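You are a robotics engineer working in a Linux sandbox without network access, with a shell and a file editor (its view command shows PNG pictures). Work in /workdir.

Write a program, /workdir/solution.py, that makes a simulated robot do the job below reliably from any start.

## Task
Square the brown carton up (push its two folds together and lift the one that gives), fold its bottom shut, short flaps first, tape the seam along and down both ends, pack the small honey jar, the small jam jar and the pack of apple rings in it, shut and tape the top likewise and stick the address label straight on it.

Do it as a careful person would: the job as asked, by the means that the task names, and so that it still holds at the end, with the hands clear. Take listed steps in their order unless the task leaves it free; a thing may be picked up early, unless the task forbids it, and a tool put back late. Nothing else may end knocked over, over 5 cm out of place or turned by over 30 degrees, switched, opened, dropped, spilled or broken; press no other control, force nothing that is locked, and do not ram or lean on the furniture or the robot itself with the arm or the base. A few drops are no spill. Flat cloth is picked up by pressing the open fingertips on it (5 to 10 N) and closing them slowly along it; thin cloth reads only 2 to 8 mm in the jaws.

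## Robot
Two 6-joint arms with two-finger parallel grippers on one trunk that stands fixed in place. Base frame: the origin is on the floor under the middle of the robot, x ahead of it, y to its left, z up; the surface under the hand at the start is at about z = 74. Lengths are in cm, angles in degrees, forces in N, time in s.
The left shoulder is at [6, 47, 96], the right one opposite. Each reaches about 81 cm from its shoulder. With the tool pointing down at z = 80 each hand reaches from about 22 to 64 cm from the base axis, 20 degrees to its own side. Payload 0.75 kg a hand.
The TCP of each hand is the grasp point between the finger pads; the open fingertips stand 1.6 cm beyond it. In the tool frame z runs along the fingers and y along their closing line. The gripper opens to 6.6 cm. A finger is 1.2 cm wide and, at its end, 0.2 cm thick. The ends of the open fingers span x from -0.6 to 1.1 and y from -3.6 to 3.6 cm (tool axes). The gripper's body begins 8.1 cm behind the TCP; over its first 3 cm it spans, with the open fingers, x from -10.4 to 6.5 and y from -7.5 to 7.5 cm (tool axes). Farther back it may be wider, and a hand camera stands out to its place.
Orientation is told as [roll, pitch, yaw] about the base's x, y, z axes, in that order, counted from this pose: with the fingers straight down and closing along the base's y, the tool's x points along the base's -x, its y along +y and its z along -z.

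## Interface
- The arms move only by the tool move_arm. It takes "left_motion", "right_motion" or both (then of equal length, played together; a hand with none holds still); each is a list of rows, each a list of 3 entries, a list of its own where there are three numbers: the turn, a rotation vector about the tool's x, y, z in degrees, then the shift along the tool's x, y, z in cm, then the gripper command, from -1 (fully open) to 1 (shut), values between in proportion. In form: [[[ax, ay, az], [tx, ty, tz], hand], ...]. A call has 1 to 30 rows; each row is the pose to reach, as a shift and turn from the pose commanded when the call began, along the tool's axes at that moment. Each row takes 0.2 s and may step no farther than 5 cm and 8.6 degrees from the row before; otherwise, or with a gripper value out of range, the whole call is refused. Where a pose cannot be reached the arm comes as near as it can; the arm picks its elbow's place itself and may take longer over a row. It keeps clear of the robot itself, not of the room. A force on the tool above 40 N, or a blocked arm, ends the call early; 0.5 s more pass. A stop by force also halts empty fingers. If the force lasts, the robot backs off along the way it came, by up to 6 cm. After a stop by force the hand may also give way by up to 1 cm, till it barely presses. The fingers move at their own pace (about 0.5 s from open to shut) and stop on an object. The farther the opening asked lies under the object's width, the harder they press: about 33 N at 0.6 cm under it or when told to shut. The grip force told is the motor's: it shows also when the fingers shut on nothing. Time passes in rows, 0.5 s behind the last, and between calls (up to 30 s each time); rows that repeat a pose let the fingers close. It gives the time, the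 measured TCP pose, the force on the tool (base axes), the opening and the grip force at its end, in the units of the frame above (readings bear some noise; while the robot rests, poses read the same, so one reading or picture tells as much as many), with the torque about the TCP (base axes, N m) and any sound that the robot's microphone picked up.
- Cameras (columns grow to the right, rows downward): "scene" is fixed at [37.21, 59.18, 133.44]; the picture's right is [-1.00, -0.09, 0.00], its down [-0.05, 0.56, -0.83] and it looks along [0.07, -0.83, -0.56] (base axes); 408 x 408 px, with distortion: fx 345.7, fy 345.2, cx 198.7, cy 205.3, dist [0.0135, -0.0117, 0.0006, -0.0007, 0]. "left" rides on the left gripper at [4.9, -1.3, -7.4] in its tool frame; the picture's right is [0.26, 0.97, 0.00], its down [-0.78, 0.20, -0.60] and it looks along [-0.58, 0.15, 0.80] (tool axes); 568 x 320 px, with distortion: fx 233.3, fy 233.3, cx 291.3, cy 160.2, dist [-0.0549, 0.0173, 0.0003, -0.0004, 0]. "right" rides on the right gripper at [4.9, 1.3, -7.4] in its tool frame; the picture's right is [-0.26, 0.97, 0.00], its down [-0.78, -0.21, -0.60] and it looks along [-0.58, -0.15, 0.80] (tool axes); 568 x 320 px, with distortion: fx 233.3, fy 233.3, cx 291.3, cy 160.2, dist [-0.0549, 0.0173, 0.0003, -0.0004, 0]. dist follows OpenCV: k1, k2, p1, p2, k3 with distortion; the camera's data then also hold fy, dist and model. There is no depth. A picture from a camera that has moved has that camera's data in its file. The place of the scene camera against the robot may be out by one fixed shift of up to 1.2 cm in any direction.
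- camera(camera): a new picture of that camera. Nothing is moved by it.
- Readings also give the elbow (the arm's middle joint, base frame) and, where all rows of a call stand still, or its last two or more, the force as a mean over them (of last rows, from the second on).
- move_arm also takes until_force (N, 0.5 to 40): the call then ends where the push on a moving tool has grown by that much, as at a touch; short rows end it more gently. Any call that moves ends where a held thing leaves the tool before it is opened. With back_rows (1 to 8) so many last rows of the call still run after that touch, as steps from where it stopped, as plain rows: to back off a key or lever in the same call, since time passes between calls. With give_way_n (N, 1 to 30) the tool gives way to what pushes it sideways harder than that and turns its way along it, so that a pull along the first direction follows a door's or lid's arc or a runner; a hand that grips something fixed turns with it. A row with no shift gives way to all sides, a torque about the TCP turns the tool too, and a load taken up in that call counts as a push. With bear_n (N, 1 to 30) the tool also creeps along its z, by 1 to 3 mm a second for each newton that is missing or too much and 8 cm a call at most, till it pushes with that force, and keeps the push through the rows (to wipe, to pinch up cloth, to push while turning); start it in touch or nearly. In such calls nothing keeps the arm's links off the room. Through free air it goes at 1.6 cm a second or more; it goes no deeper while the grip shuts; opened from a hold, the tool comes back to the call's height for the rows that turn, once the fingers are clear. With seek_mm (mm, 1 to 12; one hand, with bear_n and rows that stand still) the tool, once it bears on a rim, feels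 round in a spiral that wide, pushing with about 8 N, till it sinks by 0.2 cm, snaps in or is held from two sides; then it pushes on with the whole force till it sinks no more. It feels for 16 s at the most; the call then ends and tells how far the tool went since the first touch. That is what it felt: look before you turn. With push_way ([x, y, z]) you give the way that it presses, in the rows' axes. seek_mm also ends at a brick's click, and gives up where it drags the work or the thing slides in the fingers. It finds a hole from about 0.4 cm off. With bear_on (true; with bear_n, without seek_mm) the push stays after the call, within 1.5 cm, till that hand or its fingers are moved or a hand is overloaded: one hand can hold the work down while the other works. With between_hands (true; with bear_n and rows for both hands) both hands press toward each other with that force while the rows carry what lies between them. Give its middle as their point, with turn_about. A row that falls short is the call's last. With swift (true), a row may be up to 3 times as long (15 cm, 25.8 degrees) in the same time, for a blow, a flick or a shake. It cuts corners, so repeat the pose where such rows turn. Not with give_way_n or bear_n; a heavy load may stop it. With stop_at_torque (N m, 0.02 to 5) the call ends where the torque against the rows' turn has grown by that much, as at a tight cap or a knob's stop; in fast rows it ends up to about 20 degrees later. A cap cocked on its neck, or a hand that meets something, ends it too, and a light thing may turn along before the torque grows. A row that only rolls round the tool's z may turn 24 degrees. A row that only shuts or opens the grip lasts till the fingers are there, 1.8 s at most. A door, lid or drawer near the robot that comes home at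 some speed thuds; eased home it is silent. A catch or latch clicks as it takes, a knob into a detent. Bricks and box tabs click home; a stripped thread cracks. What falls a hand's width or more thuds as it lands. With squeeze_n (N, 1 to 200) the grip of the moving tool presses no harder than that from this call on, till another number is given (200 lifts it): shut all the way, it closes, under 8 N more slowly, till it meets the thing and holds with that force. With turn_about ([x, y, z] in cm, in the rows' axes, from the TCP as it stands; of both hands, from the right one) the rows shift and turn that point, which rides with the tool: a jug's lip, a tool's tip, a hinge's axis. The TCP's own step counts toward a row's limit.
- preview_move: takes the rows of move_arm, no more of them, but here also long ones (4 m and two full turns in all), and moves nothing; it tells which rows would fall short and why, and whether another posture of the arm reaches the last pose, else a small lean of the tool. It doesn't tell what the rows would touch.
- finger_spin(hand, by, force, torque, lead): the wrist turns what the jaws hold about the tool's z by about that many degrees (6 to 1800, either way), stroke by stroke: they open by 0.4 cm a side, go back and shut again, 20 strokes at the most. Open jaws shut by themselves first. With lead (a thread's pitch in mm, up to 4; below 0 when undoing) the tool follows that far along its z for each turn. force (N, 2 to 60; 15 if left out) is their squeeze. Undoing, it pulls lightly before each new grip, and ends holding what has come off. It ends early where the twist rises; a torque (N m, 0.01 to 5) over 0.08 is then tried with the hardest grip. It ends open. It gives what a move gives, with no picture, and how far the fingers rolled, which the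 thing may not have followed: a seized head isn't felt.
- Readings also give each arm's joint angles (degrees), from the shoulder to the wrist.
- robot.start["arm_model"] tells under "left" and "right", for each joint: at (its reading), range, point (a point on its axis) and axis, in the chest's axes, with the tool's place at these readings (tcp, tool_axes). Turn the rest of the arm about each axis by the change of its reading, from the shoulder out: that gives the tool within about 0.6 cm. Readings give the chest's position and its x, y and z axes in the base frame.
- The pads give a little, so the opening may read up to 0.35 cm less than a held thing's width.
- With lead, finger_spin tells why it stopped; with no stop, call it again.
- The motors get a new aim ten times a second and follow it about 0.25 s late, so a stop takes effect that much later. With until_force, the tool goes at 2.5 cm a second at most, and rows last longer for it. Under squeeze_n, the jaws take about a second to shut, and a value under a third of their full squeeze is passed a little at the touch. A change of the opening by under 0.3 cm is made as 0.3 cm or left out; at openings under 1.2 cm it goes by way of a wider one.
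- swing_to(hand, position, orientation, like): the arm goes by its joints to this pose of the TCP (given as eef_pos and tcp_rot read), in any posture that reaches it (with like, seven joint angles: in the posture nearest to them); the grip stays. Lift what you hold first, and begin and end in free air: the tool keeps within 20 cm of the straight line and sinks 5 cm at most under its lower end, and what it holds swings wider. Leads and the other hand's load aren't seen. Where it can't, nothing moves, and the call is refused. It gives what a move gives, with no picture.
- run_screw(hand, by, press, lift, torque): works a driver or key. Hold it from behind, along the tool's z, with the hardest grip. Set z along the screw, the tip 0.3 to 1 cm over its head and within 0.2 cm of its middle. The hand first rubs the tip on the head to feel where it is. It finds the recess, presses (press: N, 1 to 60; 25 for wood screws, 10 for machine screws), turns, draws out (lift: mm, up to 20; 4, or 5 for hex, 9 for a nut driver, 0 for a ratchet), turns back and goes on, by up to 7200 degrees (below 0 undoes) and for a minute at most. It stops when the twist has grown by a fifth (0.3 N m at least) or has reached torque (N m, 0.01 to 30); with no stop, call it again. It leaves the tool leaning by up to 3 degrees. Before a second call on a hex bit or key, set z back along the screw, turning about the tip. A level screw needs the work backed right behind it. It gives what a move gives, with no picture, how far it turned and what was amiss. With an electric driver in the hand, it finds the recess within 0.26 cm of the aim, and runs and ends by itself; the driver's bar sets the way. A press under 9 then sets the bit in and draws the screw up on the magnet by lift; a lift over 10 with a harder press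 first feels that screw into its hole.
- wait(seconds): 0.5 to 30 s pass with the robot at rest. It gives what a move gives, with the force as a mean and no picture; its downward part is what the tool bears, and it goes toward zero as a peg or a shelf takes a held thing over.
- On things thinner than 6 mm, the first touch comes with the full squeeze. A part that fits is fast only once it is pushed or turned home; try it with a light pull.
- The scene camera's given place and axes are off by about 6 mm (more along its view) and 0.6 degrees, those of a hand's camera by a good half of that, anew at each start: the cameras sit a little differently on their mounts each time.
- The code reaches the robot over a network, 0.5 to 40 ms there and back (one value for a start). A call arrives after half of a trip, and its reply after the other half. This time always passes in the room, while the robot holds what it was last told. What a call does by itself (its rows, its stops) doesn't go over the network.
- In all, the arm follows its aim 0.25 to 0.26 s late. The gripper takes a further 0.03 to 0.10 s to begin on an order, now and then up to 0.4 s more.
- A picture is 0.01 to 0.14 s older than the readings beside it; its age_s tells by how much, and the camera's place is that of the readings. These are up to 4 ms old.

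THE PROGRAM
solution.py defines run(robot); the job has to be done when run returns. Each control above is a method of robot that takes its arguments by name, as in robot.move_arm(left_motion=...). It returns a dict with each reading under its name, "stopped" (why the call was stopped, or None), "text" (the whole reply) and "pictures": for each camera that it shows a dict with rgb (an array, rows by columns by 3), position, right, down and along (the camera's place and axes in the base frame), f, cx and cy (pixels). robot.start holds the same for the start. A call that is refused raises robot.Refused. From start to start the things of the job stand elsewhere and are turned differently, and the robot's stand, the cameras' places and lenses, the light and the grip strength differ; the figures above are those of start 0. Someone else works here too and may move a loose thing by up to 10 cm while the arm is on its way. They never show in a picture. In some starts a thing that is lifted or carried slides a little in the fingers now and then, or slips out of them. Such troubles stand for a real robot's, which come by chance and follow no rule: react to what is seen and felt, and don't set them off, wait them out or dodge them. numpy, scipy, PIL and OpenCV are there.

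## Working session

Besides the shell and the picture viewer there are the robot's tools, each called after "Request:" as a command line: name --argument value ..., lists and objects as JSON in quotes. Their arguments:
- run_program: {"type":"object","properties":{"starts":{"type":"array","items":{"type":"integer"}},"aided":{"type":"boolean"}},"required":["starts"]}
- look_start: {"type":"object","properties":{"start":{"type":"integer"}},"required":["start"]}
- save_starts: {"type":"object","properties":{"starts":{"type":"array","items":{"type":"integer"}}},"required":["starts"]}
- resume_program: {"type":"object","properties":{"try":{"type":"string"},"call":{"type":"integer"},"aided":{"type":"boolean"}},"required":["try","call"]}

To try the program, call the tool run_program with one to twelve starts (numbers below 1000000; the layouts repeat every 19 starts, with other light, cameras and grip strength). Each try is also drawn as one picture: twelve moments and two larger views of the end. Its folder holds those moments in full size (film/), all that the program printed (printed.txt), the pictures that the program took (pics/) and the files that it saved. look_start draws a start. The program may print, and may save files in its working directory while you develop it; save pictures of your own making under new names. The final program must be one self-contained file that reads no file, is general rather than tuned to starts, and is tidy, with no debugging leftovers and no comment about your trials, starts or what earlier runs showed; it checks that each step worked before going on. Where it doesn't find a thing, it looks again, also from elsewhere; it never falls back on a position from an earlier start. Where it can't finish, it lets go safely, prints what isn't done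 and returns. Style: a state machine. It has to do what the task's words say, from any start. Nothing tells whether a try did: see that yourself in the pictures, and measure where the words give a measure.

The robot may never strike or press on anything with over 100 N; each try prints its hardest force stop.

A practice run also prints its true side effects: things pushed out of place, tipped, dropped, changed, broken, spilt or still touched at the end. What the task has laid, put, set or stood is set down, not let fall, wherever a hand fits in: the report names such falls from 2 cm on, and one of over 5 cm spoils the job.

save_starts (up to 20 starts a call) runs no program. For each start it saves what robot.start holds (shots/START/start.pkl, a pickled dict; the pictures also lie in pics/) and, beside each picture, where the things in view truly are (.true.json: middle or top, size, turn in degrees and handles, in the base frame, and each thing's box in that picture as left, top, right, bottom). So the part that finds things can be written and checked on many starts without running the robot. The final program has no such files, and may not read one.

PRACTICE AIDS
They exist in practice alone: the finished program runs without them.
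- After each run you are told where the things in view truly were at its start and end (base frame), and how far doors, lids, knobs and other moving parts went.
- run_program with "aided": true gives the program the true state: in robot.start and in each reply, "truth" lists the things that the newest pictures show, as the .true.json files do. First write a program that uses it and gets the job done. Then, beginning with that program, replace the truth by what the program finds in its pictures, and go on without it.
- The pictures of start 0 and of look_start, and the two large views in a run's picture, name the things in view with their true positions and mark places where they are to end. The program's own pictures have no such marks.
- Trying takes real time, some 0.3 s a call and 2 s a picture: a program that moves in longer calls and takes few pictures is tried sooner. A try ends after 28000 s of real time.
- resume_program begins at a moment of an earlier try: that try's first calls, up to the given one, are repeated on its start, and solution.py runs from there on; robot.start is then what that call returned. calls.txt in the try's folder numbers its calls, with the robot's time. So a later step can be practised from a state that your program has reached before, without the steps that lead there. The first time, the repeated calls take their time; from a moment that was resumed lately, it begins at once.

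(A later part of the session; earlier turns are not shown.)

```bash
cd /workdir; cat dev/src/c_vision.py dev/src/d_things.py
```

```text
# ---------------------------------------------------------------- vision

def ramp(value, zero, one):
    return np.clip((value - zero) / (one - zero), 0, 1)


def camera_pose(data):
    left, _, right = np.linalg.svd(np.column_stack([data["right"], data["down"], data["along"]]))
    return pose(data["position"], left @ right)


class Picture:
    """An undistorted picture, with a map for each of the colours that the things have."""

    def __init__(self, eye, data, white=None):
        self.eye = eye
        self.K = np.array([[data["f"], 0, data["cx"]], [0, data.get("fy", data["f"]), data["cy"]], [0, 0, 1]])
        rgb = np.asarray(data["rgb"], np.float32)
        self.size = rgb.shape[1::-1]
        lens = np.asarray(data.get("dist", np.zeros(5)), float)
        u, v = cv2.initUndistortRectifyMap(self.K, lens, None, self.K, self.size, cv2.CV_32FC1)
        self.rgb = cv2.GaussianBlur(cv2.remap(rgb, u, v, cv2.INTER_LINEAR, borderMode=cv2.BORDER_REPLICATE), (0, 0), 0.7)
        self.told = self.pose = camera_pose(data)
        self.reading = None
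        self.white = self.table_colour(white)
        self.maps = self.colour_maps()

    def table_colour(self, known):
        """The pale table gives the white balance; without enough of it in view only the exposure is renewed."""
        pixels, seen = self.project(grid(np.arange(30, 62), np.arange(-50, 40), [TABLE]))
        found = self.sample(self.rgb, pixels[seen][None])[0] if seen.any() else np.zeros((0, 3))
        if known is None:
            found = found[found.max(1) < 252]
            return np.median(found[found.min(1) >= 0.85 * np.percentile(found.min(1), 85)], axis=0)
        tint = known / known.mean()
        found = found / tint
        pale = found.mean(1)[(np.ptp(found, axis=1) < 0.12 * found.mean(1)) & (found.mean(1) > 70)]
        return tint * (np.percentile(pale, 65) if len(pale) > 40 else np.percentile(self.rgb, 95))

    def colour_maps(self):
        light = np.log(self.rgb / self.white + 0.02)
        red, yellow = light[..., 0] - light[..., 1], light[..., 1] - light[..., 2]
        level = np.exp(light).max(2)
        vivid = np.hypot(red, yellow)
        hue = np.degrees(np.arctan2(yellow, red))
        lit = ramp(level, 0.10, 0.18)
        dark = np.maximum(1 - lit, ramp(level, 0.50, 0.40) * ramp(vivid, 0.24, 0.16))
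        warm = lit * ramp(hue, 20, 32) * ramp(hue, 82, 72)
        maps = {
            "dark": dark,
            "slate": ramp(level, 0.68, 0.55) * np.maximum(dark, ramp(yellow, 0.08, 0.0) * ramp(vivid, 0.4, 0.3)),
            "card": warm * ramp(vivid, 0.17, 0.32),
            "orange": warm * ramp(vivid, 0.40, 0.60),
            "red": lit * ramp(red, 0.30, 0.50) * ramp(hue, 30, 18),
            "yellow": lit * ramp(yellow, 0.45, 0.70) * ramp(hue, 62, 70) * ramp(hue, 100, 92),
            "green": lit * ramp(red, -0.08, -0.20) * ramp(yellow, 0.10, 0.30),
            "blue": lit * ramp(red, -0.10, -0.25) * ramp(yellow, -0.10, -0.22),
            "cream": ramp(level, 0.45, 0.6) * ramp(yellow, 0.08, 0.15) * ramp(yellow, 0.5, 0.4) * ramp(red, 0.10, 0.05),
            "pale": ramp(level, 0.40, 0.55) * ramp(vivid, 0.28, 0.16),
        }
        maps["paper"] = maps["pale"]
        return {name: (values * 255).astype(np.uint8) for name, values in maps.items()}

    def share(self, colour, pixels):
        """How much the picture has of a colour at some pixels, from 0 to 1."""
        return self.sample(self.maps[colour], pixels) / 255

    def project(self, points, camera=None):
        """Pixels of the points, and which of them lie in the picture."""
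        local = apply(inverse(self.pose if camera is None else camera), points)
        pixels = local[..., :2] / np.maximum(local[..., 2:], 0.1) * self.K[[0, 1], [0, 1]] + self.K[:2, 2]
        return pixels, (local[..., 2] > 1) & (pixels > 3).all(-1) & (pixels < vec(*self.size) - 4).all(-1)

    def rays(self, pixels):
        flat = (pixels - self.K[:2, 2]) / self.K[[0, 1], [0, 1]]
        return np.column_stack([flat, np.ones(len(flat))]) @ self.pose[:3, :3].T

    @staticmethod
    def sample(image, pixels):
        pixels = np.clip(pixels, -9, 9999).astype(np.float32)
        return cv2.remap(image, pixels[..., 0], pixels[..., 1], cv2.INTER_LINEAR, borderMode=cv2.BORDER_REPLICATE)


class Prism:
    """A convex part of a thing: an outline drawn out along z, with sample points on its edges."""

    def __init__(self, outline, low, high, colour, spacing=0.6):
        self.colour = colour
        outline = np.asarray(outline, float)
        lower, upper = [np.column_stack([outline, np.full(len(outline), z)]) for z in (low, high)]
        sides = np.cross(np.roll(lower, -1, 0) - lower, Z)
        self.normals = np.vstack([sides / np.linalg.norm(sides, axis=1)[:, None], Z, -Z])
        self.offsets = np.r_[(self.normals[:-2] * lower).sum(1), high, -low]
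        points, tangents = [], []
        for a, b in zip(np.vstack([lower, upper, lower]), np.vstack([np.roll(lower, -1, 0), np.roll(upper, -1, 0), upper])):
            count = round(np.linalg.norm(b - a) / spacing + 0.1 * (len(outline) > 4))
            if count > 1 or len(outline) > 4:
                count = max(count, 1)
                points += [a + (b - a) * (i + 0.5) / count for i in range(count)]
                tangents += [unit(b - a)] * count
        self.points, self.tangents = np.array(points), np.array(tangents)

    def depth(self, place, origin, rays):
        """How far along each ray the part begins; infinite where the ray misses it."""
        normals = self.normals @ place[:3, :3].T
        room = self.offsets + normals @ (place[:3, 3] - origin)
        slope = rays @ normals.T
        with np.errstate(divide="ignore", invalid="ignore"):
            reach = room / slope
        enter = np.where(slope < 0, reach, 0).max(1)
        leave = np.where(slope > 0, reach, np.inf).min(1)
        return np.where(enter < leave, enter, np.inf)


def block(xs, ys, zs, colour, spacing=0.6):
    return Prism([(xs[0], ys[0]), (xs[1], ys[0]), (xs[1], ys[1]), (xs[0], ys[1])], *zs, colour, spacing)


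def drum(x, y, radius, zs, colour):
    return Prism([(x + radius * cos(a), y + radius * sin(a)) for a in range(0, 360, 12)], *zs, colour)


def outline_points(picture, parts, places):
    """The edge samples at which this picture should show one colour of the thing ending.

    Returns for each its part, its place on that part, its pixel, the outward normal and the pixels per cm there.
    """
    owner = np.concatenate([np.full(len(part.points), i) for i, part in enumerate(parts)])
    local = np.vstack([part.points for part in parts])
    world = np.vstack([apply(M, part.points) for part, M in zip(parts, places)])
    along = np.vstack([part.tangents @ M[:3, :3].T for part, M in zip(parts, places)])
    pixels, seen = picture.project(world)
    way = picture.project(world + 0.05 * along)[0] - pixels
    length = np.linalg.norm(way, axis=1)
    own = apply(inverse(picture.pose), world)[:, 2]
    seen &= length > 0.2 * 0.05 * picture.K[0, 0] / np.maximum(own, 1)
    owner, local, pixels, own = owner[seen], local[seen], pixels[seen], own[seen]
    normal = (way[seen] / length[seen, None]) @ vec([0, 1], [-1, 0])
    colours = np.array([part.colour for part in parts] + [""])

    def front(offset):
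        rays = picture.rays(pixels + offset)
        depths = np.array([part.depth(M, picture.pose[:3, 3], rays) for part, M in zip(parts, places)])
        return np.where(np.isfinite(depths.min(0)), depths.argmin(0), -1), depths.min(0)

    (a, depth_a), (b, depth_b) = front(-0.3 * normal), front(0.3 * normal)
    flip = (b == owner) & (a != owner)
    normal[flip] *= -1
    inner, outer = np.where(flip, b, a), np.where(flip, a, b)
    keep = (inner == owner) & (colours[outer] != colours[inner]) & (np.minimum(depth_a, depth_b) > own - 1.2)
    keep &= (colours[owner] != "hidden") & (colours[outer] != "hidden")
    return owner[keep], local[keep], pixels[keep], normal[keep], picture.K[0, 0] / own[keep]


def match_edges(picture, colour, pixels, normals, reach):
    """Along each normal: where the colour ends, how clearly it does, and whether that spot is open to view."""
    steps = np.arange(-reach - 4, reach + 4.1, 0.5)
    lines = pixels[:, None] + normals[:, None] * steps[:, None]
    rgb = np.log(picture.sample(picture.rgb, lines) + 20)
    change = np.zeros(lines.shape[:2])
    change[:, 1:-1] = np.linalg.norm(rgb[:, 2:] - rgb[:, :-2], axis=2)
    dark = picture.share("dark", lines)
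    outside = (lines < 1).any(2) | (lines > vec(*picture.size) - 2).any(2)

    def side(values, way):
        return np.mean([np.roll(values, -way * k, 1) for k in (3, 4, 5, 6)], axis=0)

    own = picture.share(colour, lines)
    score = (side(own, -1) - side(own, 1)) * (0.7 + 0.3 * np.minimum(change / 0.08, 1))
    if colour in ("pale", "paper", "cream"):
        light = np.maximum(picture.share("pale", lines), own)
        score = np.maximum(score, side(light, -1) * np.minimum(change / 0.08, 0.8))
    blocked = outside * 1.0 if colour in ("paper", "slate") else np.maximum(dark, outside)
    free = 1 - np.maximum(side(blocked, 1), side(blocked, -1))
    score = score * free * (abs(steps) <= reach)
    best = (score * (1 - 0.3 * (steps / reach) ** 2)).argmax(1)
    rows = np.arange(len(best))[:, None]
    near = np.clip(best[:, None] + np.arange(-3, 4), 0, len(steps) - 1)
    weight = np.maximum(change[rows, near] - 0.6 * change[rows, near].max(1, keepdims=True), 1e-9)
    offset = (weight * steps[near]).sum(1) / weight.sum(1)
    return offset, np.minimum(score[rows[:, 0], best], 1), free[:, len(steps) // 2] > 0.7


def find_edges(picture, parts, places, reach):
    owner, local, pixels, normals, scale = outline_points(picture, parts, places)
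    offset, clarity, open_view = np.zeros(len(owner)), np.zeros(len(owner)), np.zeros(len(owner), bool)
    for colour in {parts[i].colour for i in owner}:
        chosen = np.array([parts[i].colour == colour for i in owner])
        offset[chosen], clarity[chosen], open_view[chosen] = match_edges(picture, colour, pixels[chosen], normals[chosen], reach)
    return dict(owner=owner, local=local, normals=normals, target=pixels + normals * offset[:, None],
                offset=offset, clarity=clarity, open_view=open_view, found=(clarity > 0.3) & (abs(offset) < np.maximum(2, 0.2 * scale)))


def fit(parts, model, start, spread, pictures, cameras=None, reaches=(14, 9, 6, 4, 3, 3)):
    """Bring a model's outline onto the pictures.

    model(x) gives the parts' poses and cameras(x) those of the pictures; start and spread are the prior
    for x. Returns x, its uncertainty and, for each picture, how many of the outline's samples were found
    and how many were open to view.
    """
    x, prior = np.array(start, float), np.diag(1 / np.square(spread))
    cameras = cameras or (lambda x: [picture.pose for picture in pictures])

    def misses(x, edges):
        places, out = np.array(model(x)), []
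        for picture, camera, e in zip(pictures, cameras(x), edges):
            M = places[e["owner"]]
            world = np.einsum("nij,nj->ni", M[:, :3, :3], e["local"]) + M[:, :3, 3]
            out.append(((picture.project(world, camera)[0] - e["target"]) * e["normals"]).sum(1))
        return np.concatenate(out)

    def look(reach):
        for picture, camera in zip(pictures, cameras(x)):
            picture.pose = camera
        return [find_edges(picture, parts, model(x), reach) for picture in pictures]

    for reach in reaches:
        edges = look(reach)
        trust = ramp(np.concatenate([e["clarity"] for e in edges]), 0.25, 0.6)
        miss = misses(x, edges)
        slopes = np.column_stack([(misses(x + 0.01 * d, edges) - miss) / 0.01 for d in np.eye(len(x))])
        step = np.zeros(len(x))
        for scale in np.maximum(vec(1, 0.6, 0.35, 0.25) * reach, 0.8):
            weight = trust / (1 + ((miss + slopes @ step) / scale) ** 2) ** 2 / max(2.0, reach / 2) ** 2
            information = slopes.T @ (slopes * weight[:, None]) + prior
            step = -np.linalg.solve(information, slopes.T @ (weight * miss) + prior @ (x - start))
        x += step
    support = [(e["found"].sum(), e["open_view"].sum()) for e in look(reaches[-1])]
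    return x, np.sqrt(np.diag(np.linalg.inv(information))), np.array(support)


def likeness(picture, parts, places, shifts):
    """How well the picture's colours suit a thing, from -1 to 1, for each of some small shifts of it."""
    corners = np.vstack([apply(M, part.points) for part, M in zip(parts, places)])
    pixels, seen = picture.project(corners)
    own = apply(inverse(picture.pose), corners)[:, 2]
    if seen.mean() < 0.2 or own.min() < 3:
        return np.zeros(len(shifts))
    low, high = pixels.min(0), pixels.max(0)
    columns, rows = np.linspace(low - (high - low) * 0.12, high + (high - low) * 0.12, 22).T
    rays = picture.rays(grid(columns, rows, [0])[:, :2])
    depths = np.array([part.depth(M, picture.pose[:3, 3], rays) for part, M in zip(parts, places)])
    hit = np.isfinite(depths.min(0))
    colours = np.where(hit, np.array([part.colour for part in parts])[depths.argmin(0)], "")
    points = picture.pose[:3, 3] + rays * np.where(hit, depths.min(0), own.mean())[:, None]
    pixels, seen = picture.project(points + shifts[:, None])
    dark, scores, weights = picture.share("dark", pixels), [], []
    for colour in set(colours) - {"", "hidden"}:
        inside = colours == colour
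        ring = (cv2.dilate(inside.reshape(22, 22).astype(np.uint8), np.ones((5, 5))).ravel() > 0) & ~hit
        value = picture.share(colour, pixels) * seen
        against = np.maximum(1 - value - dark, 0) * seen
        scores.append((value - 0.3 * against)[:, inside].mean(1) - (value[:, ring].mean(1) if ring.any() else 0))
        weights.append(np.sqrt(inside.sum()))
    return np.average(scores, axis=0, weights=weights) if scores else np.zeros(len(shifts))


def search(parts, model, zone, yaws, pictures, count=3):
    """The few unlike places (x, y, yaw) in a zone of the table at which the pictures best show a thing."""
    shifts = grid(np.arange(-4.5, 5, 1.5), np.arange(-4.5, 5, 1.5), [0])
    tiles = grid(*(np.arange(low + 5, high + 4, 10.5) for low, high in zone), yaws)
    scores = [sum(likeness(picture, parts, model(tile), shifts) for picture in pictures) for tile in tiles]
    scores, places, found = np.ravel(scores), (tiles[:, None] + shifts).reshape(-1, 3), []
    while len(found) < count and scores.max() > -99:
        found.append(places[scores.argmax()])
        scores[(np.linalg.norm(places[:, :2] - found[-1][:2], axis=1) < 4) & (abs(wrap(places[:, 2] - found[-1][2])) < 25)] = -99
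    return found


class Eyes:
    """Takes pictures, and knows what the joints' readings and the cameras' told places are off by."""

    JOINTS, BASE, MOUNT = (0.8, 0.7, 0.7, 3, 1.8, 3), (0.8, 0.8, 0.3, 0.4, 0.4, 0.01), (0.3, 0.3, 0.8, 0.4, 0.4, 0.4)
    SPREAD = vec(JOINTS, BASE, MOUNT, JOINTS, BASE, MOUNT, (1.2, 1.2, 1.8, 0.9, 0.9, 0.9))

    def __init__(self, rig):
        self.rig, self.arms = rig, rig.arms
        self.errors = np.zeros(self.SPREAD.shape)
        self.white = {}
        self.chance = np.random.default_rng(0)
        self.mount = {hand: inverse(rig.arms[hand].told) @ camera_pose(rig.robot.start["pictures"][hand]) for hand in HANDS}

    def take(self, eye):
        if eye in self.arms:
            self.rig.wait(0.5)
        picture = Picture(eye, self.rig.robot.camera(camera=eye)["pictures"][eye], self.white.get(eye))
        self.white.setdefault(eye, picture.white)
        if eye in self.arms:
            picture.reading = self.arms[eye].refined(picture.told @ inverse(self.mount[eye]), self.arms[eye].reading)
            picture.mount = inverse(self.arms[eye].as_told(picture.reading)) @ picture.told
        picture.pose = self.camera(picture, self.errors)
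        return picture

    def camera(self, picture, errors):
        if picture.eye == "scene":
            return picture.told @ twist(errors[6])
        arm = self.arms[picture.eye]
        joints, base, mount = errors[3 * HANDS.index(picture.eye):][:3]
        return arm.chain(picture.reading + joints, pose(arm.shoulder) @ twist(base))[0] @ picture.mount @ twist(mount)

    def calibrate(self, parts, model, place, pictures):
        """Find the errors from pictures of one thing. Returns its place and the pictures' support."""
        x, _, support = fit(parts, lambda x: model(x[:3]), np.r_[place, 0 * self.SPREAD.ravel()], np.r_[3, 3, 5, self.SPREAD.ravel()],
                            pictures, lambda x: [self.camera(picture, x[3:].reshape(-1, 6)) for picture in pictures],
                            (30, 24, 18, 12, 8, 5, 4, 3, 3))
        self.errors = x[3:].reshape(-1, 6)
        for i, arm in enumerate(self.arms.values()):
            arm.offset, arm.base = self.errors[3 * i], pose(arm.shoulder) @ twist(self.errors[3 * i + 1])
            arm.goal = arm.tool
        return x[:3], support

    def viewpoint(self, hand, target, offset, roll):
        """The tool pose whose camera sees the target above the fingertips, from the target plus the offset."""
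        camera = pose(target + offset, aim(-offset, rz(roll) @ X) @ rx(-18))
        return camera @ inverse(self.mount[hand])




# ---------------------------------------------------------------- the things

CARD = 0.35
FLAP = 7.15
HINGE = (4.8, 4.42)  # height of the long and of the short flaps' creases over the middle of the walls


def carton_parts():
    parts = []
    for i in range(4):
        half = (10.0, 7.0)[i % 2]
        parts.append(block((-half, half), (-HINGE[i % 2], HINGE[i % 2]), (-CARD, 0), "card", 0.8))
        parts += [block((-half + (0.05, 0.39)[i % 2], half - (0.05, 0.39)[i % 2]), (0, FLAP), (-CARD / 2, CARD / 2), "card", 0.8)] * 2
    return parts


CARTON = carton_parts()


def carton_places(M, corner, upper, lower):
    """Poses of the walls and flaps. M lies in the middle of the tube with y along it, corner is the
    angle between the walls, upper and lower are the angles of the flaps toward +y and -y."""
    c, s = cos(corner), sin(corner)
    places = []
    walls = [((-7 * c, 0, -7 * s), 0), ((10, 0, 0), corner), ((7 * c, 0, 7 * s), 180), ((-10, 0, 0), 180 + corner)]
    for i, (middle, turn) in enumerate(walls):
        wall = M @ pose(middle, ry(-turn))
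        places += [wall, wall @ pose((0, HINGE[i % 2], -CARD / 2), rx(upper[i])),
                   wall @ pose((0, -HINGE[i % 2], -CARD / 2), rz(180) @ rx(lower[i]))]
    return places


def lying_carton(place):
    """The carton on its front wall, from x, y and yaw of its middle when flat, and the angle of its corners."""
    corner = place[3] if len(place) > 3 else 2
    M = planar(*place[:3]) @ pose((7 * cos(corner) - 7, 0, CARD + 7 * sin(corner)))
    return carton_places(M, corner, [0] * 4, [0] * 4)


RIM_ON_FLAPS, RIM_ON_BOTTOM = TABLE + 16.75, TABLE + 9.9
FAR_LONG, FAR_SHORT, NEAR_LONG, NEAR_SHORT = 5, 6, 7, 8  # the upper flaps at +w, +u, -w and -u
LONGS, SHORTS = [FAR_LONG, NEAR_LONG], [FAR_SHORT, NEAR_SHORT]


def on_bottom(place):
    return len(place) > 4 and place[3] < RIM_ON_BOTTOM + 3


def standing_carton(place):
    """The upright carton, from x, y, yaw and height of its rim, its corners' angle and its upper flaps' angles."""
    M = planar(*place[:4]) @ pose((0, 0, -HINGE[0]), rx(90))
    return carton_places(M, place[4], place[5:], [90 * on_bottom(place)] * 4)


def carton_model(place):
    return standing_carton(place) if len(place) > 4 else lying_carton(place)


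def carton_points(places):
    return np.vstack([apply(M, part.points[::3]) for part, M in zip(CARTON, places)])


def carton_solid(places):
    """A block around the whole carton."""
    points = apply(inverse(places[0]), carton_points(places))
    return places[0] @ pose((points.min(0) + points.max(0)) / 2), np.ptp(points, axis=0) / 2, 0


class Thing:
    """A rigid thing on the table. Its place is x, y, yaw and the height of its foot."""

    def __init__(self, name, parts, solids, yaws, zone, quality, foot=TABLE):
        self.name, self.parts, self.shapes, self.yaws, self.zone, self.foot = name, parts, solids, yaws, zone, foot
        self.quality = quality  # that a find must have to be believed

    def model(self, place):
        return [planar(*place) if len(place) > 3 else planar(*place, self.foot)] * len(self.parts)

    def solids(self, place):
        return [(planar(*place) @ pose(middle), vec(*half), radius) for middle, half, radius in self.shapes]


LEFT_ZONE, RIGHT_ZONE, WHOLE_TABLE = ((25, 66), (-10, 32)), ((33, 64), (-60, -28)), ((22, 74), (-62, 42))
JAR_SOLID = [((0, 0, 2.4), (0, 0, 2.4), 2.5), ((0, 0, 3.4), (1.8, 1.8, 3.4), 0)]

GUN = Thing("tape gun",
            [drum(3.4, 0.85, 5.4, (0.5, 5.3), "orange"), drum(3.4, 0.85, 3.7, (0.5, 5.45), "red"),
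             block((-15.35, -2.6), (-2.77, -0.67), (1.4, 4.4), "red")],
            [((3.4, 0.85, 2.9), (2.2, 5.4, 2.9), 0), ((3.4, 0.85, 2.9), (5.4, 2.2, 2.9), 0), ((3.4, 0.85, 2.9), (4.2, 4.2, 2.9), 0),
             ((-9.3, -1.72, 2.2), (6.1, 1.2, 2.2), 0), ((11.2, -3.6, 2.9), (4.2, 2.7, 2.9), 0)],
            range(-50, 51, 10), RIGHT_ZONE, 100)
HONEY = Thing("honey jar", [drum(0, 0, 2.35, (5.5, 6.8), "yellow"), drum(0, 0, 2.45, (0, 5.2), "hidden")],
              JAR_SOLID, [0], LEFT_ZONE, 20, TABLE + 0.8)
JAM = Thing("jam jar", [drum(0, 0, 2.38, (5.5, 6.8), "pale"), drum(0, 0, 2.4, (4.1, 5.2), "red"), drum(0, 0, 2.45, (0, 4.1), "hidden")],
            JAR_SOLID, [0], LEFT_ZONE, 20, TABLE + 0.8)
PACK = Thing("pack of apple rings", [block((-3.95, 3.95), (-2.25, 2.25), (0, 7), "cream", 0.4)]
             + [block(ends, (-2.24, 2.24), (0, 6.99), "green", 0.4) for ends in ((-4, -3.9), (3.9, 4))],
             [((0, 0, 3.5), (4, 2.25, 3.5), 0)], range(-90, 90, 15), LEFT_ZONE, 35, TABLE + 0.8)
BOARD = Thing("board", [block((-5, 5), (-10, 10), (0, 0.8), "blue"), block((-2.5, 2.5), (-9.6, 9.6), (0.8, 7.6), "hidden")],
              [((0, 0, 0.4), (5, 10, 0.4), 0)], range(-90, 90, 10), LEFT_ZONE, 45)
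FEEDER = Thing("label feeder", [block((-3.2, 3.2), (-4.8, 4.8), (7.45, 7.5), "paper", 0.4), block((-6, 6), (-1.6, 9.4), (0, 7.2), "slate")],
               [((0, 3.5, 3.75), (6, 5.9, 3.75), 0), ((0, 0, 7.4), (3.2, 4.8, 0.2), 0)], range(-140, -39, 10), LEFT_ZONE, 25)
LABEL = [block((-4.8, 4.8), (-3.2, 3.2), (0, 0.05), "paper", 0.4)]
GOODS = (HONEY, JAM, PACK)
THINGS = (GUN, FEEDER, BOARD) + GOODS
```

```bash
cd /workdir; cat dev/src/e_poses.py dev/src/f_bench.py
```

```text
# ---------------------------------------------------------------- hand poses, in the carton's frame

HALF_OPEN = 4.0


def leaning(lean, toward, camera):
    """Fingers down, then leaned to point toward a direction, with the hand's camera on a given side."""
    return aim(-Z * cos(lean) + toward * sin(lean), camera)


def flank(point, R, back, side=1):
    """The tool pose in which the fingers' narrow edge touches a point some way back from their tips."""
    return pose(point - R @ vec(side * (0.6 + 0.34 * back), 0, TIP - back), R)


def slid(corner, slide):
    """How far the carton has been let slide to the right by the time that it is open by an angle."""
    return slide * ramp(corner, 15, 90)


def fold_stop(corner, lean, slide):
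    """The left hand as a stop for the fold that stays on the table."""
    lean = np.interp(corner, [15, 90], [lean, 48])
    R = leaning(lean, X, -X)
    return flank(vec(slid(corner, slide) - 16.8, 0, 0.15 + 1.2 * sin(lean)), R, 0, -1)


def fold_lift(corner, slide):
    """The right hand on the fold that rises."""
    fold = vec(slid(corner, slide) + 2.8 + 14 * cos(corner) + CARD * sin(corner), 0, 0.2 + 14.45 * sin(corner))
    R = leaning(np.interp(corner, [8, 30, 85], [26, 20, -25]), -X, X)
    return flank(fold, R, np.interp(corner, [5, 30], [0, 1.6]), -1)


def flap_edge(hinge, out, angle):
    """The outer corner of a flap's free edge; out is the direction in which its wall faces."""
    return hinge + FLAP * (Z * cos(angle) - out * sin(angle)) + CARD * (out * cos(angle) + Z * sin(angle))


def short_hook(end, angle):
    """The shut right hand hooked over the short flap at an end (1 or -1)."""
    out, lean = X * end, np.interp(angle, [30, 100], [50, 0])
    slope = max(lean + 17, angle)
    point = flap_edge(out * 10 - Z * 0.38, out, angle) + 2.2 * (out * sin(slope) - Z * cos(slope)) + 0.2 * (out * cos(angle) + Z * sin(angle))
    return tip(point, leaning(lean, out, -Y))


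def shorts_hold(height, u=-5.0):
    """The open right hand with a fingertip on each short flap."""
    R = leaning(18, -X, -Y)
    return tip(vec(u, -2.8, height) - 3.4 * R[:, 1] * np.sign(R[2, 1]), R)


def long_ramp(side, angle):
    """A shut hand lying across the long flap of a side (1 or -1) like a ramp that wedges it inward."""
    ahead = unit(vec(side, -side, 0))
    R = leaning(90 - np.interp(angle, [42, 58, 80], [0, 16, 32]), ahead, -Z - ahead)
    return flank(flap_edge(vec(-7.7, 7, 0) if side > 0 else vec(3.5, -7, 0), Y * side, angle), R, 2.2)


def longs_hold(angle):
    """The left hand with a fingertip on each long flap, and its opening."""
    M = tip(vec(-6, 0, 5.1 * cos(angle) + CARD * sin(angle)), aim(X - 1.3 * Z, -Z))
    return M, min(2 * (7 - 5.1 * sin(angle) + CARD * cos(angle)) - 0.4, OPEN)


def side_hold(height, w=5.5):
    """The shut left hand on the top, beside the tape gun's track."""
    return tip(vec(-2, w, height), aim(unit(X - Y) - Z, -Z))


def corner_grip(end, pitch, away=0.0):
    """A half open hand astride an upright edge, in the frame of the point that the carton is turned about."""
    inward = end * unit(Y - X)
    return tip(end * vec(8.58, -5.58, 0) - inward * away, aim(inward * cos(pitch) - Z * sin(pitch), Z))


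NOSE = vec(14.2, -5.1, 0)  # the gun's roller, in the frame of the gun's middle
GUN_GRIP = tip(vec(-4.4, -1.72, -0.9), aim(-Z, X))
GUN_POINTS = np.vstack([apply(pose((0, 0, -2.9)), part.points[::3]) for part in GUN.parts])


HANGING = vec(55, 0, 0, 0, 0)


def gun_in_hand(seat):
    """The gun's pose in the tool frame, from the angle by which it has swung down between the fingertips,
    how far it has slid along and across its handle, and its two small turns."""
    hang, along, across, roll, turn = seat
    return about(vec(0, 0, 1.2), -Y, hang) @ inverse(GUN_GRIP) @ twist(vec(along, 0, across, roll, 0, turn))


def gun_at(u, z, tilt):
    """The gun with its roller over the seam; with no tilt it hangs straight down."""
    R = np.column_stack([-Z, X, -Y]) @ rz(tilt)
    return pose(vec(u, 0, z) - R @ NOSE, R)


def grasp(top, yaw, lean, depth):
    """A hand that takes a thing from above, with its fingertips some way below the thing's top."""
    return pose(top, rz(yaw)) @ tip(-depth * Z, ry(lean) @ DOWN)


# For each of the goods: its height, its width in the jaws, the squeeze that it takes, and where it goes in the
# carton: u, w and yaw, the lean of the hand that holds it, and the tilt that keeps that hand off the flaps.
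Good = collections.namedtuple("Good", "height width squeeze u w yaw lean tilt")
PACKING = {HONEY.name: Good(6.8, 4.7, 15, -4.6, 3.8, 0, -4, 11),
           JAM.name: Good(6.8, 4.7, 15, -3.7, -1.9, 8, 12, 10.5),
           PACK.name: Good(7.0, 4.5, 8, 3.9, 1.1, -7, 0, -8)}


def packed_grasp(good):
    """The right hand as it stands a thing on the carton's floor."""
    foot = pose((good.u, good.w, 2.4 * abs(sin(good.tilt)) - 9.05), rz(good.yaw + 90) @ rx(good.tilt))
    return foot @ grasp(good.height * Z, 0, good.lean, 2.2)


# The stages of a stroke with the tape gun: the roller's u and z, the gun's tilt, and the push along u and z.
TO_WALL = [(15, 3, -40, 0, 0), (13, -2.1, -62, 0, 0)]
ON_WALL = [(11.5, -2.1, -62, 0, 0), (11.5, -2.1, -62, -6, 0)]
UP_WALL = [(11.5, -1.5, -68, -5, 4), (11.5, 0.5, -68, -5, 4)]
ONTO_TOP = [(10.3, 2.2, -45, -5, 1), (9.3, 1.7, -25, -4, -4), (7, 1.5, -10, -3, -7), (2, 1.5, -10, -3, -9)]
ALONG_TOP = [(-4, 1.5, 0, -2, -8), (-9.3, 1.5, 25, -1, -7)]
DOWN_WALL = [(-10.8, 1.4, 45, 0, -6), (-11.4, 0.7, 60, 4, -5), (-11.5, 0, 69, 7, -2), (-11.5, -4.3, 69, 7, -1)]
CUT = [(-10.35 - max(1.15, 2.3 * cos(tilt) - 1.3 * sin(tilt)), -4.6, tilt, 4, -2) for tilt in (55, 45, 35, 25)]
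AWAY = [(-15, -5, 20, 0, 0), (-16, 8, 0, 0, 0)]

LABEL_SPOT = pose((0, 3.3, CARD))  # in the label's own frame, x runs from its free end to its far end
LABEL_PINCH = tip(vec(-3.3, 0, 0), aim(X * cos(20) - Z * sin(20), Y))  # one finger over and one under the free end


def label_press(x, height=0.0):
    """The right hand with its fingertips side by side on the label."""
    return tip(vec(x, 0, height + 0.1), leaning(10, -X, X))
# ---------------------------------------------------------------- getting about and finding things

TABLE_TOP = (pose((40, 0, TABLE - 10)), vec(60, 100, 10), 0)
FURNITURE = [(pose((-10, 0, 60)), vec(25, 70, 23.5), 0),  # the robot's base
             (pose((70, -12, TABLE), ry(22)) @ pose((10, 0, 15)), vec(10, 36, 20), 0)]  # the placard behind the work
WORK_ZONE = vec(40, -16, 82)

Hold = collections.namedtuple("Hold", "what pose low high")  # what a hand holds, where it took it, and its width


def supported(support, least=25, share=0.55):
    """Whether enough of an outline was found where the model puts it."""
    found, open_view = np.sum(support, axis=0)
    return found >= least and found >= share * open_view


def merit(result):
    """The samples of its outline that a fit has found, less those that it has missed."""
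    found, open_view = np.sum(result[2], axis=0)
    return 2 * found - open_view


class Bench:
    """The robot together with what it knows of the things on the table."""

    def __init__(self, robot):
        self.rig = Rig(robot)
        self.arms = self.rig.arms
        self.eyes = Eyes(self.rig)
        self.perches = {}
        self.places = {}  # of the things, by name
        self.carton = None  # the carton's place as the last step should have left it,
        self.before = None  # and as it was last seen
        self.pictures = []  # in which it was last seen
        self.holds = {}  # by hand

    @property
    def lying(self):
        return len(self.carton) == 4

    @property
    def frame(self):
        """Of the lying carton the middle as it lay flat, of the standing one the middle of its rim."""
        return planar(*self.carton[:3 if self.lying else 4])

    # ------------------------------------------------------------ room to move

    def solids(self, without=()):
        return FURNITURE + [solid for thing in THINGS if thing.name in self.places and thing not in without
                            for solid in thing.solids(self.places[thing.name])]

    def carton_solids(self):
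        return [] if self.carton is None else [carton_solid(carton_model(self.carton))]

    def room(self, hand, poses, solids, gap=OPEN):
        """The least room that a hand has at some poses; six degrees of reach count as a centimetre."""
        slack = min(self.arms[hand].slack(M) for M in poses) / 6
        return slack if slack < -1 else min(slack, clearance(np.vstack([apply(M, hand_points(gap)) for M in poses]), solids))

    def travel(self, hand, way):
        other = self.arms[HANDS[hand == "left"]]
        M, joints, _ = other.chain(other.q)
        fore = pose((joints[2] + joints[3]) / 2, aim(joints[3] - joints[2], Z + X))
        body = [(M @ pose((-3, 0, -14)), vec(10, 7.5, 6.5), 1), (M @ pose((0, 0, -3)), vec(2, 4, 4.6), 1), (fore, vec(0, 0, 15), 5)]
        self.rig.travel(hand, way, [TABLE_TOP] + self.solids() + self.carton_solids() + body)

    def open_air(self, hand, M, floor=93):
        """Whether a pose is easy to take and well above everything on the table."""
        arm = self.arms[hand]
        q, points = arm.solve(M), apply(M, hand_points())
        return arm.margin(q) > 8 and q[4] > 20 and points[:, 2].min() > floor and 16 < points[:, 0].min() and points[:, 0].max() < 60

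    def choose_perches(self, scene):
        """For each idle hand a pose from which it sees the work without hiding it from the scene camera."""
        zone = cv2.convexHull(scene.project(grid([26, 56], [-38, 0], [TABLE, 91]))[0].astype(np.float32))
        for hand, ys in (("left", (36, 44, 52)), ("right", (-28, -34))):
            arm, options = self.arms[hand], []
            for offset in grid([-20, -10, 0, 10], ys, [22, 30, 38, 46]):
                for roll in heading(offset) + vec(40, 90, 140):
                    M = self.eyes.viewpoint(hand, WORK_ZONE, offset, roll)
                    if self.open_air(hand, M, 98):
                        q = arm.solve(M)
                        pixels = scene.project(np.vstack([arm.body(q), np.linspace(arm.shoulder, arm.chain(q)[1][2], 12)]))[0]
                        inside = vec(*(cv2.pointPolygonTest(zone, (float(u), float(v)), True) for u, v in pixels))
                        options.append((np.maximum(inside + 12, 0).mean() + np.linalg.norm(offset) / 20 + abs(q[[3, 5]]).sum() / 300, M))
            self.perches[hand] = min(options, key=lambda option: option[0])[1]

    def perched(self, hand):
        return np.all(vec(*distance(self.arms[hand].tool, self.perches[hand])) < (5, 12))

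    def park(self, *hands):
        for hand in hands:
            if not self.perched(hand):
                self.travel(hand, [self.perches[hand]])
            if self.arms[hand].jaws != OPEN:
                self.rig.go(hand, jaws=OPEN, hold=1, squeeze_n=200)

    def withdraw(self, hand):
        """Draw an empty hand back and up from whatever it touches."""
        M = self.arms[hand].tool
        if apply(M, hand_points())[:, 2].min() < 96:
            self.rig.go(hand, [M, shifted(backed(M, 2), Z), shifted(backed(M, 5), 8 * Z)], 0, step=1.5)

    # ------------------------------------------------------------ holding

    def miss(self, hand):
        """Where a hand's fingertips are, from where they were sent."""
        arm = self.arms[hand]
        return apply(arm.tool, Z * TIP) - apply(arm.goal, Z * TIP)

    def grip(self, hand, what, squeeze, low, high):
        """Shut a hand on something whose width lies between low and high."""
        self.holds[hand] = Hold(what, self.arms[hand].goal, low, high)
        self.rig.go(hand, jaws=0, hold=6, squeeze_n=squeeze)
        self.check_grip(hand)

    def holding(self, hand):
        return hand in self.holds and self.holds[hand].low <= self.arms[hand].gap <= self.holds[hand].high

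    def check_grip(self, hand):
        if not self.holding(hand):
            raise Trouble(f"the {hand} hand, open by {self.arms[hand].gap} cm, does not hold the {self.holds[hand].what}")

    def release(self, hand, jaws):
        del self.holds[hand]
        self.rig.go(hand, jaws=min(jaws, OPEN), hold=3, squeeze_n=200)

    # ------------------------------------------------------------ looking

    def look(self):
        """Pictures from the scene camera and from each hand that rests on its perch."""
        return [self.eyes.take(eye) for eye in ["scene"] + [hand for hand in HANDS if self.perched(hand)]]

    def views(self, hand, target, count, reach=(34, 44), side=Z):
        """Pictures of a target's side from postures that differ as much as they can."""
        arm, options = self.arms[hand], []
        floor = 93 if self.carton is None or self.lying and self.carton[3] < 20 else 102
        for _ in range(900):
            offset = rz(self.eyes.chance.uniform(0, 360)) @ ry(self.eyes.chance.uniform(0, 45)) @ Z * self.eyes.chance.uniform(*reach)
            M = self.eyes.viewpoint(hand, target, offset, self.eyes.chance.uniform(0, 360))
            if unit(offset) @ side > 0.4 and self.open_air(hand, M, floor):
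                options.append((M, arm.solve(M) * (2, 1, 1, 1, 1.5, 0.4)))
        chosen = options[:1]
        while 0 < len(chosen) < count:
            chosen.append(max(options, key=lambda option: min(np.linalg.norm(option[1] - q) for _, q in chosen)))
        pictures = []
        for M, _ in sorted(chosen, key=lambda option: option[1][5]):
            self.travel(hand, [M])
            pictures.append(self.eyes.take(hand))
        return pictures

    def find_flat(self, pictures):
        """The place of the flat carton, or None."""
        place, _, support = max((fit(CARTON, lying_carton, place, (3, 3, 8), pictures, reaches=(22, 14, 9, 6, 4, 3))
                                 for place in search(CARTON, lying_carton, ((30, 66), (-40, 10)), range(-150, -29, 10), pictures)), key=merit)
        return place if supported(support, 50) else None

    def fit_carton(self, guess):
        if len(guess) == 4:
            return fit(CARTON, lying_carton, guess, (2, 2, 5, 10), self.pictures)
        guess = np.r_[guess[:3], RIM_ON_BOTTOM if on_bottom(guess) else RIM_ON_FLAPS, guess[4:]]
        return fit(CARTON, standing_carton, guess, (2, 2, 5, 0.15, 3, 10, 10, 10, 10), self.pictures)

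    def find_carton(self):
        """Renew the carton's place: it is as the last step should have left it, or as before, or somewhere around."""
        self.pictures = self.look()
        guesses = [self.carton] + ([] if np.array_equal(self.carton, self.before) else [self.before])
        best = max(map(self.fit_carton, guesses), key=merit)
        if not supported(best[2], share=0.7):
            guesses += [np.r_[guess[:3], corner] for guess in guesses[:1] if len(guess) == 4 for corner in (2, 25, 50, 90) if abs(corner - guess[3]) > 12]
            starts = [np.r_[start, guess[3:]] for guess in guesses
                      for start in search(CARTON, lambda place: carton_model(np.r_[place, guess[3:]]), [(middle - 15, middle + 15) for middle in guess[:2]],
                                          guess[2] + np.arange(-45, 46, 15), self.pictures, 2)]
            best = max(best, *map(self.fit_carton, starts), key=merit)
        if not supported(best[2]):
            raise Trouble("the carton is not found")
        self.carton, self.before = best[0], best[0].copy()

    def unhidden(self, pictures, place):
        """Those pictures in which the carton does not stand in the way to a place."""
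        target = vec(*place[:2], TABLE + 5)
        return [picture for picture in pictures
                if not self.carton_solids() or clearance(np.linspace(target, picture.pose[:3, 3], 40), self.carton_solids()) > 1.5]

    def refine(self, thing, place, pictures, spread=(1.5, 1.5, 10, 0.4), reaches=(9, 6, 4, 3, 3)):
        """The thing's place near the given one, how well the pictures show it there, and their support."""
        pictures = self.unhidden(pictures, place) or pictures
        place, _, support = fit(thing.parts, thing.model, place, spread, pictures, reaches=reaches)
        alike = np.mean([likeness(picture, thing.parts, thing.model(place), np.zeros((1, 3))) for picture in pictures])
        return place, max(alike, 0) * support[:, 0].sum(), support

    def best_match(self, thing, zone, pictures):
        """The place in a zone at which the pictures best show a thing, and how well they do."""
        def best(starts):
            return max((self.refine(thing, np.r_[start, thing.foot], pictures) for start in starts), key=lambda option: option[1])

        place = best(search(thing.parts, thing.model, zone, thing.yaws, pictures))[0]
        return best(place[:3] + rz(place[2]) @ shift for shift in (0 * X, 2.5 * X, -2.5 * X, 2.5 * Y, -2.5 * Y))[:2]

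    def find_things(self, things, hand):
        """Look for things where they were last or where such things stand, then all over the table."""
        missing = list(things)
        for attempt in range(3):
            known = [self.places[thing.name][:2] for thing in missing if thing.name in self.places]
            target = np.mean(known or np.transpose(missing[0].zone), axis=0)
            pictures = [self.eyes.take("scene")] + self.views(hand, vec(*target, 78), 4, (32 + 4 * attempt, 40 + 4 * attempt))
            for thing in list(missing):
                zone = [(middle - 15, middle + 15) for middle in self.places[thing.name][:2]] if thing.name in self.places else thing.zone
                place, quality = self.best_match(thing, WHOLE_TABLE if attempt == 2 else zone, pictures)
                if quality > thing.quality:
                    self.places[thing.name] = place
                    missing.remove(thing)
            self.park(hand)
            if not missing:
                return
        raise Trouble("not found: " + ", ".join(thing.name for thing in missing))

    def close_look(self, thing, hand):
        """Renew a thing's place from the hand that hovers over it. Returns by how much that moves it."""
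        before = self.places[thing.name]
        pictures = [self.eyes.take("scene"), self.eyes.take(hand)]
        place, _, support = self.refine(thing, before, pictures, (1, 1, 5, 0.1), (14, 9, 6, 4, 3))
        if not supported(support[-1:], 12):
            self.find_things([thing], hand)
            raise Trouble(f"the {thing.name} had to be looked for anew")
        self.places[thing.name] = place
        return planar(*place) @ inverse(planar(*before))

    def tape_seen(self):
        """For spots along the tape's track, from the near wall over the top to the far wall: whether they differ from the card beside them."""
        track = np.r_[-13.3, -11.6, np.linspace(-9, 9, 10), 11.6, 13.3]
        u = np.clip(track, -10.35, 10.35)
        spots = np.stack(np.broadcast_arrays(u[:, None], vec(-4.2, -1, 1, 4.2), (CARD + abs(u) - abs(track))[:, None]), -1)
        normals = np.where((abs(track) > 10.35)[:, None], np.sign(u)[:, None] * X, Z)
        contrast = np.zeros(len(track))
        for picture in self.pictures:
            pixels, seen = picture.project(apply(self.frame, spots))
            rays = apply(inverse(self.frame), picture.pose[:3, 3]) - spots[:, 0]
            facing = (rays * normals).sum(1) > 0.12 * np.linalg.norm(rays, axis=1)
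            light = np.log(picture.sample(picture.rgb, pixels) + 5)
            light -= light.mean(2, keepdims=True)
            differences = np.linalg.norm(light[:, [1, 2]] - light[:, [0, 3]], axis=2).min(1)
            contrast = np.maximum(contrast, differences * (facing & seen.all(1) & (picture.share("dark", pixels).max(1) < 0.5)))
        return contrast
```

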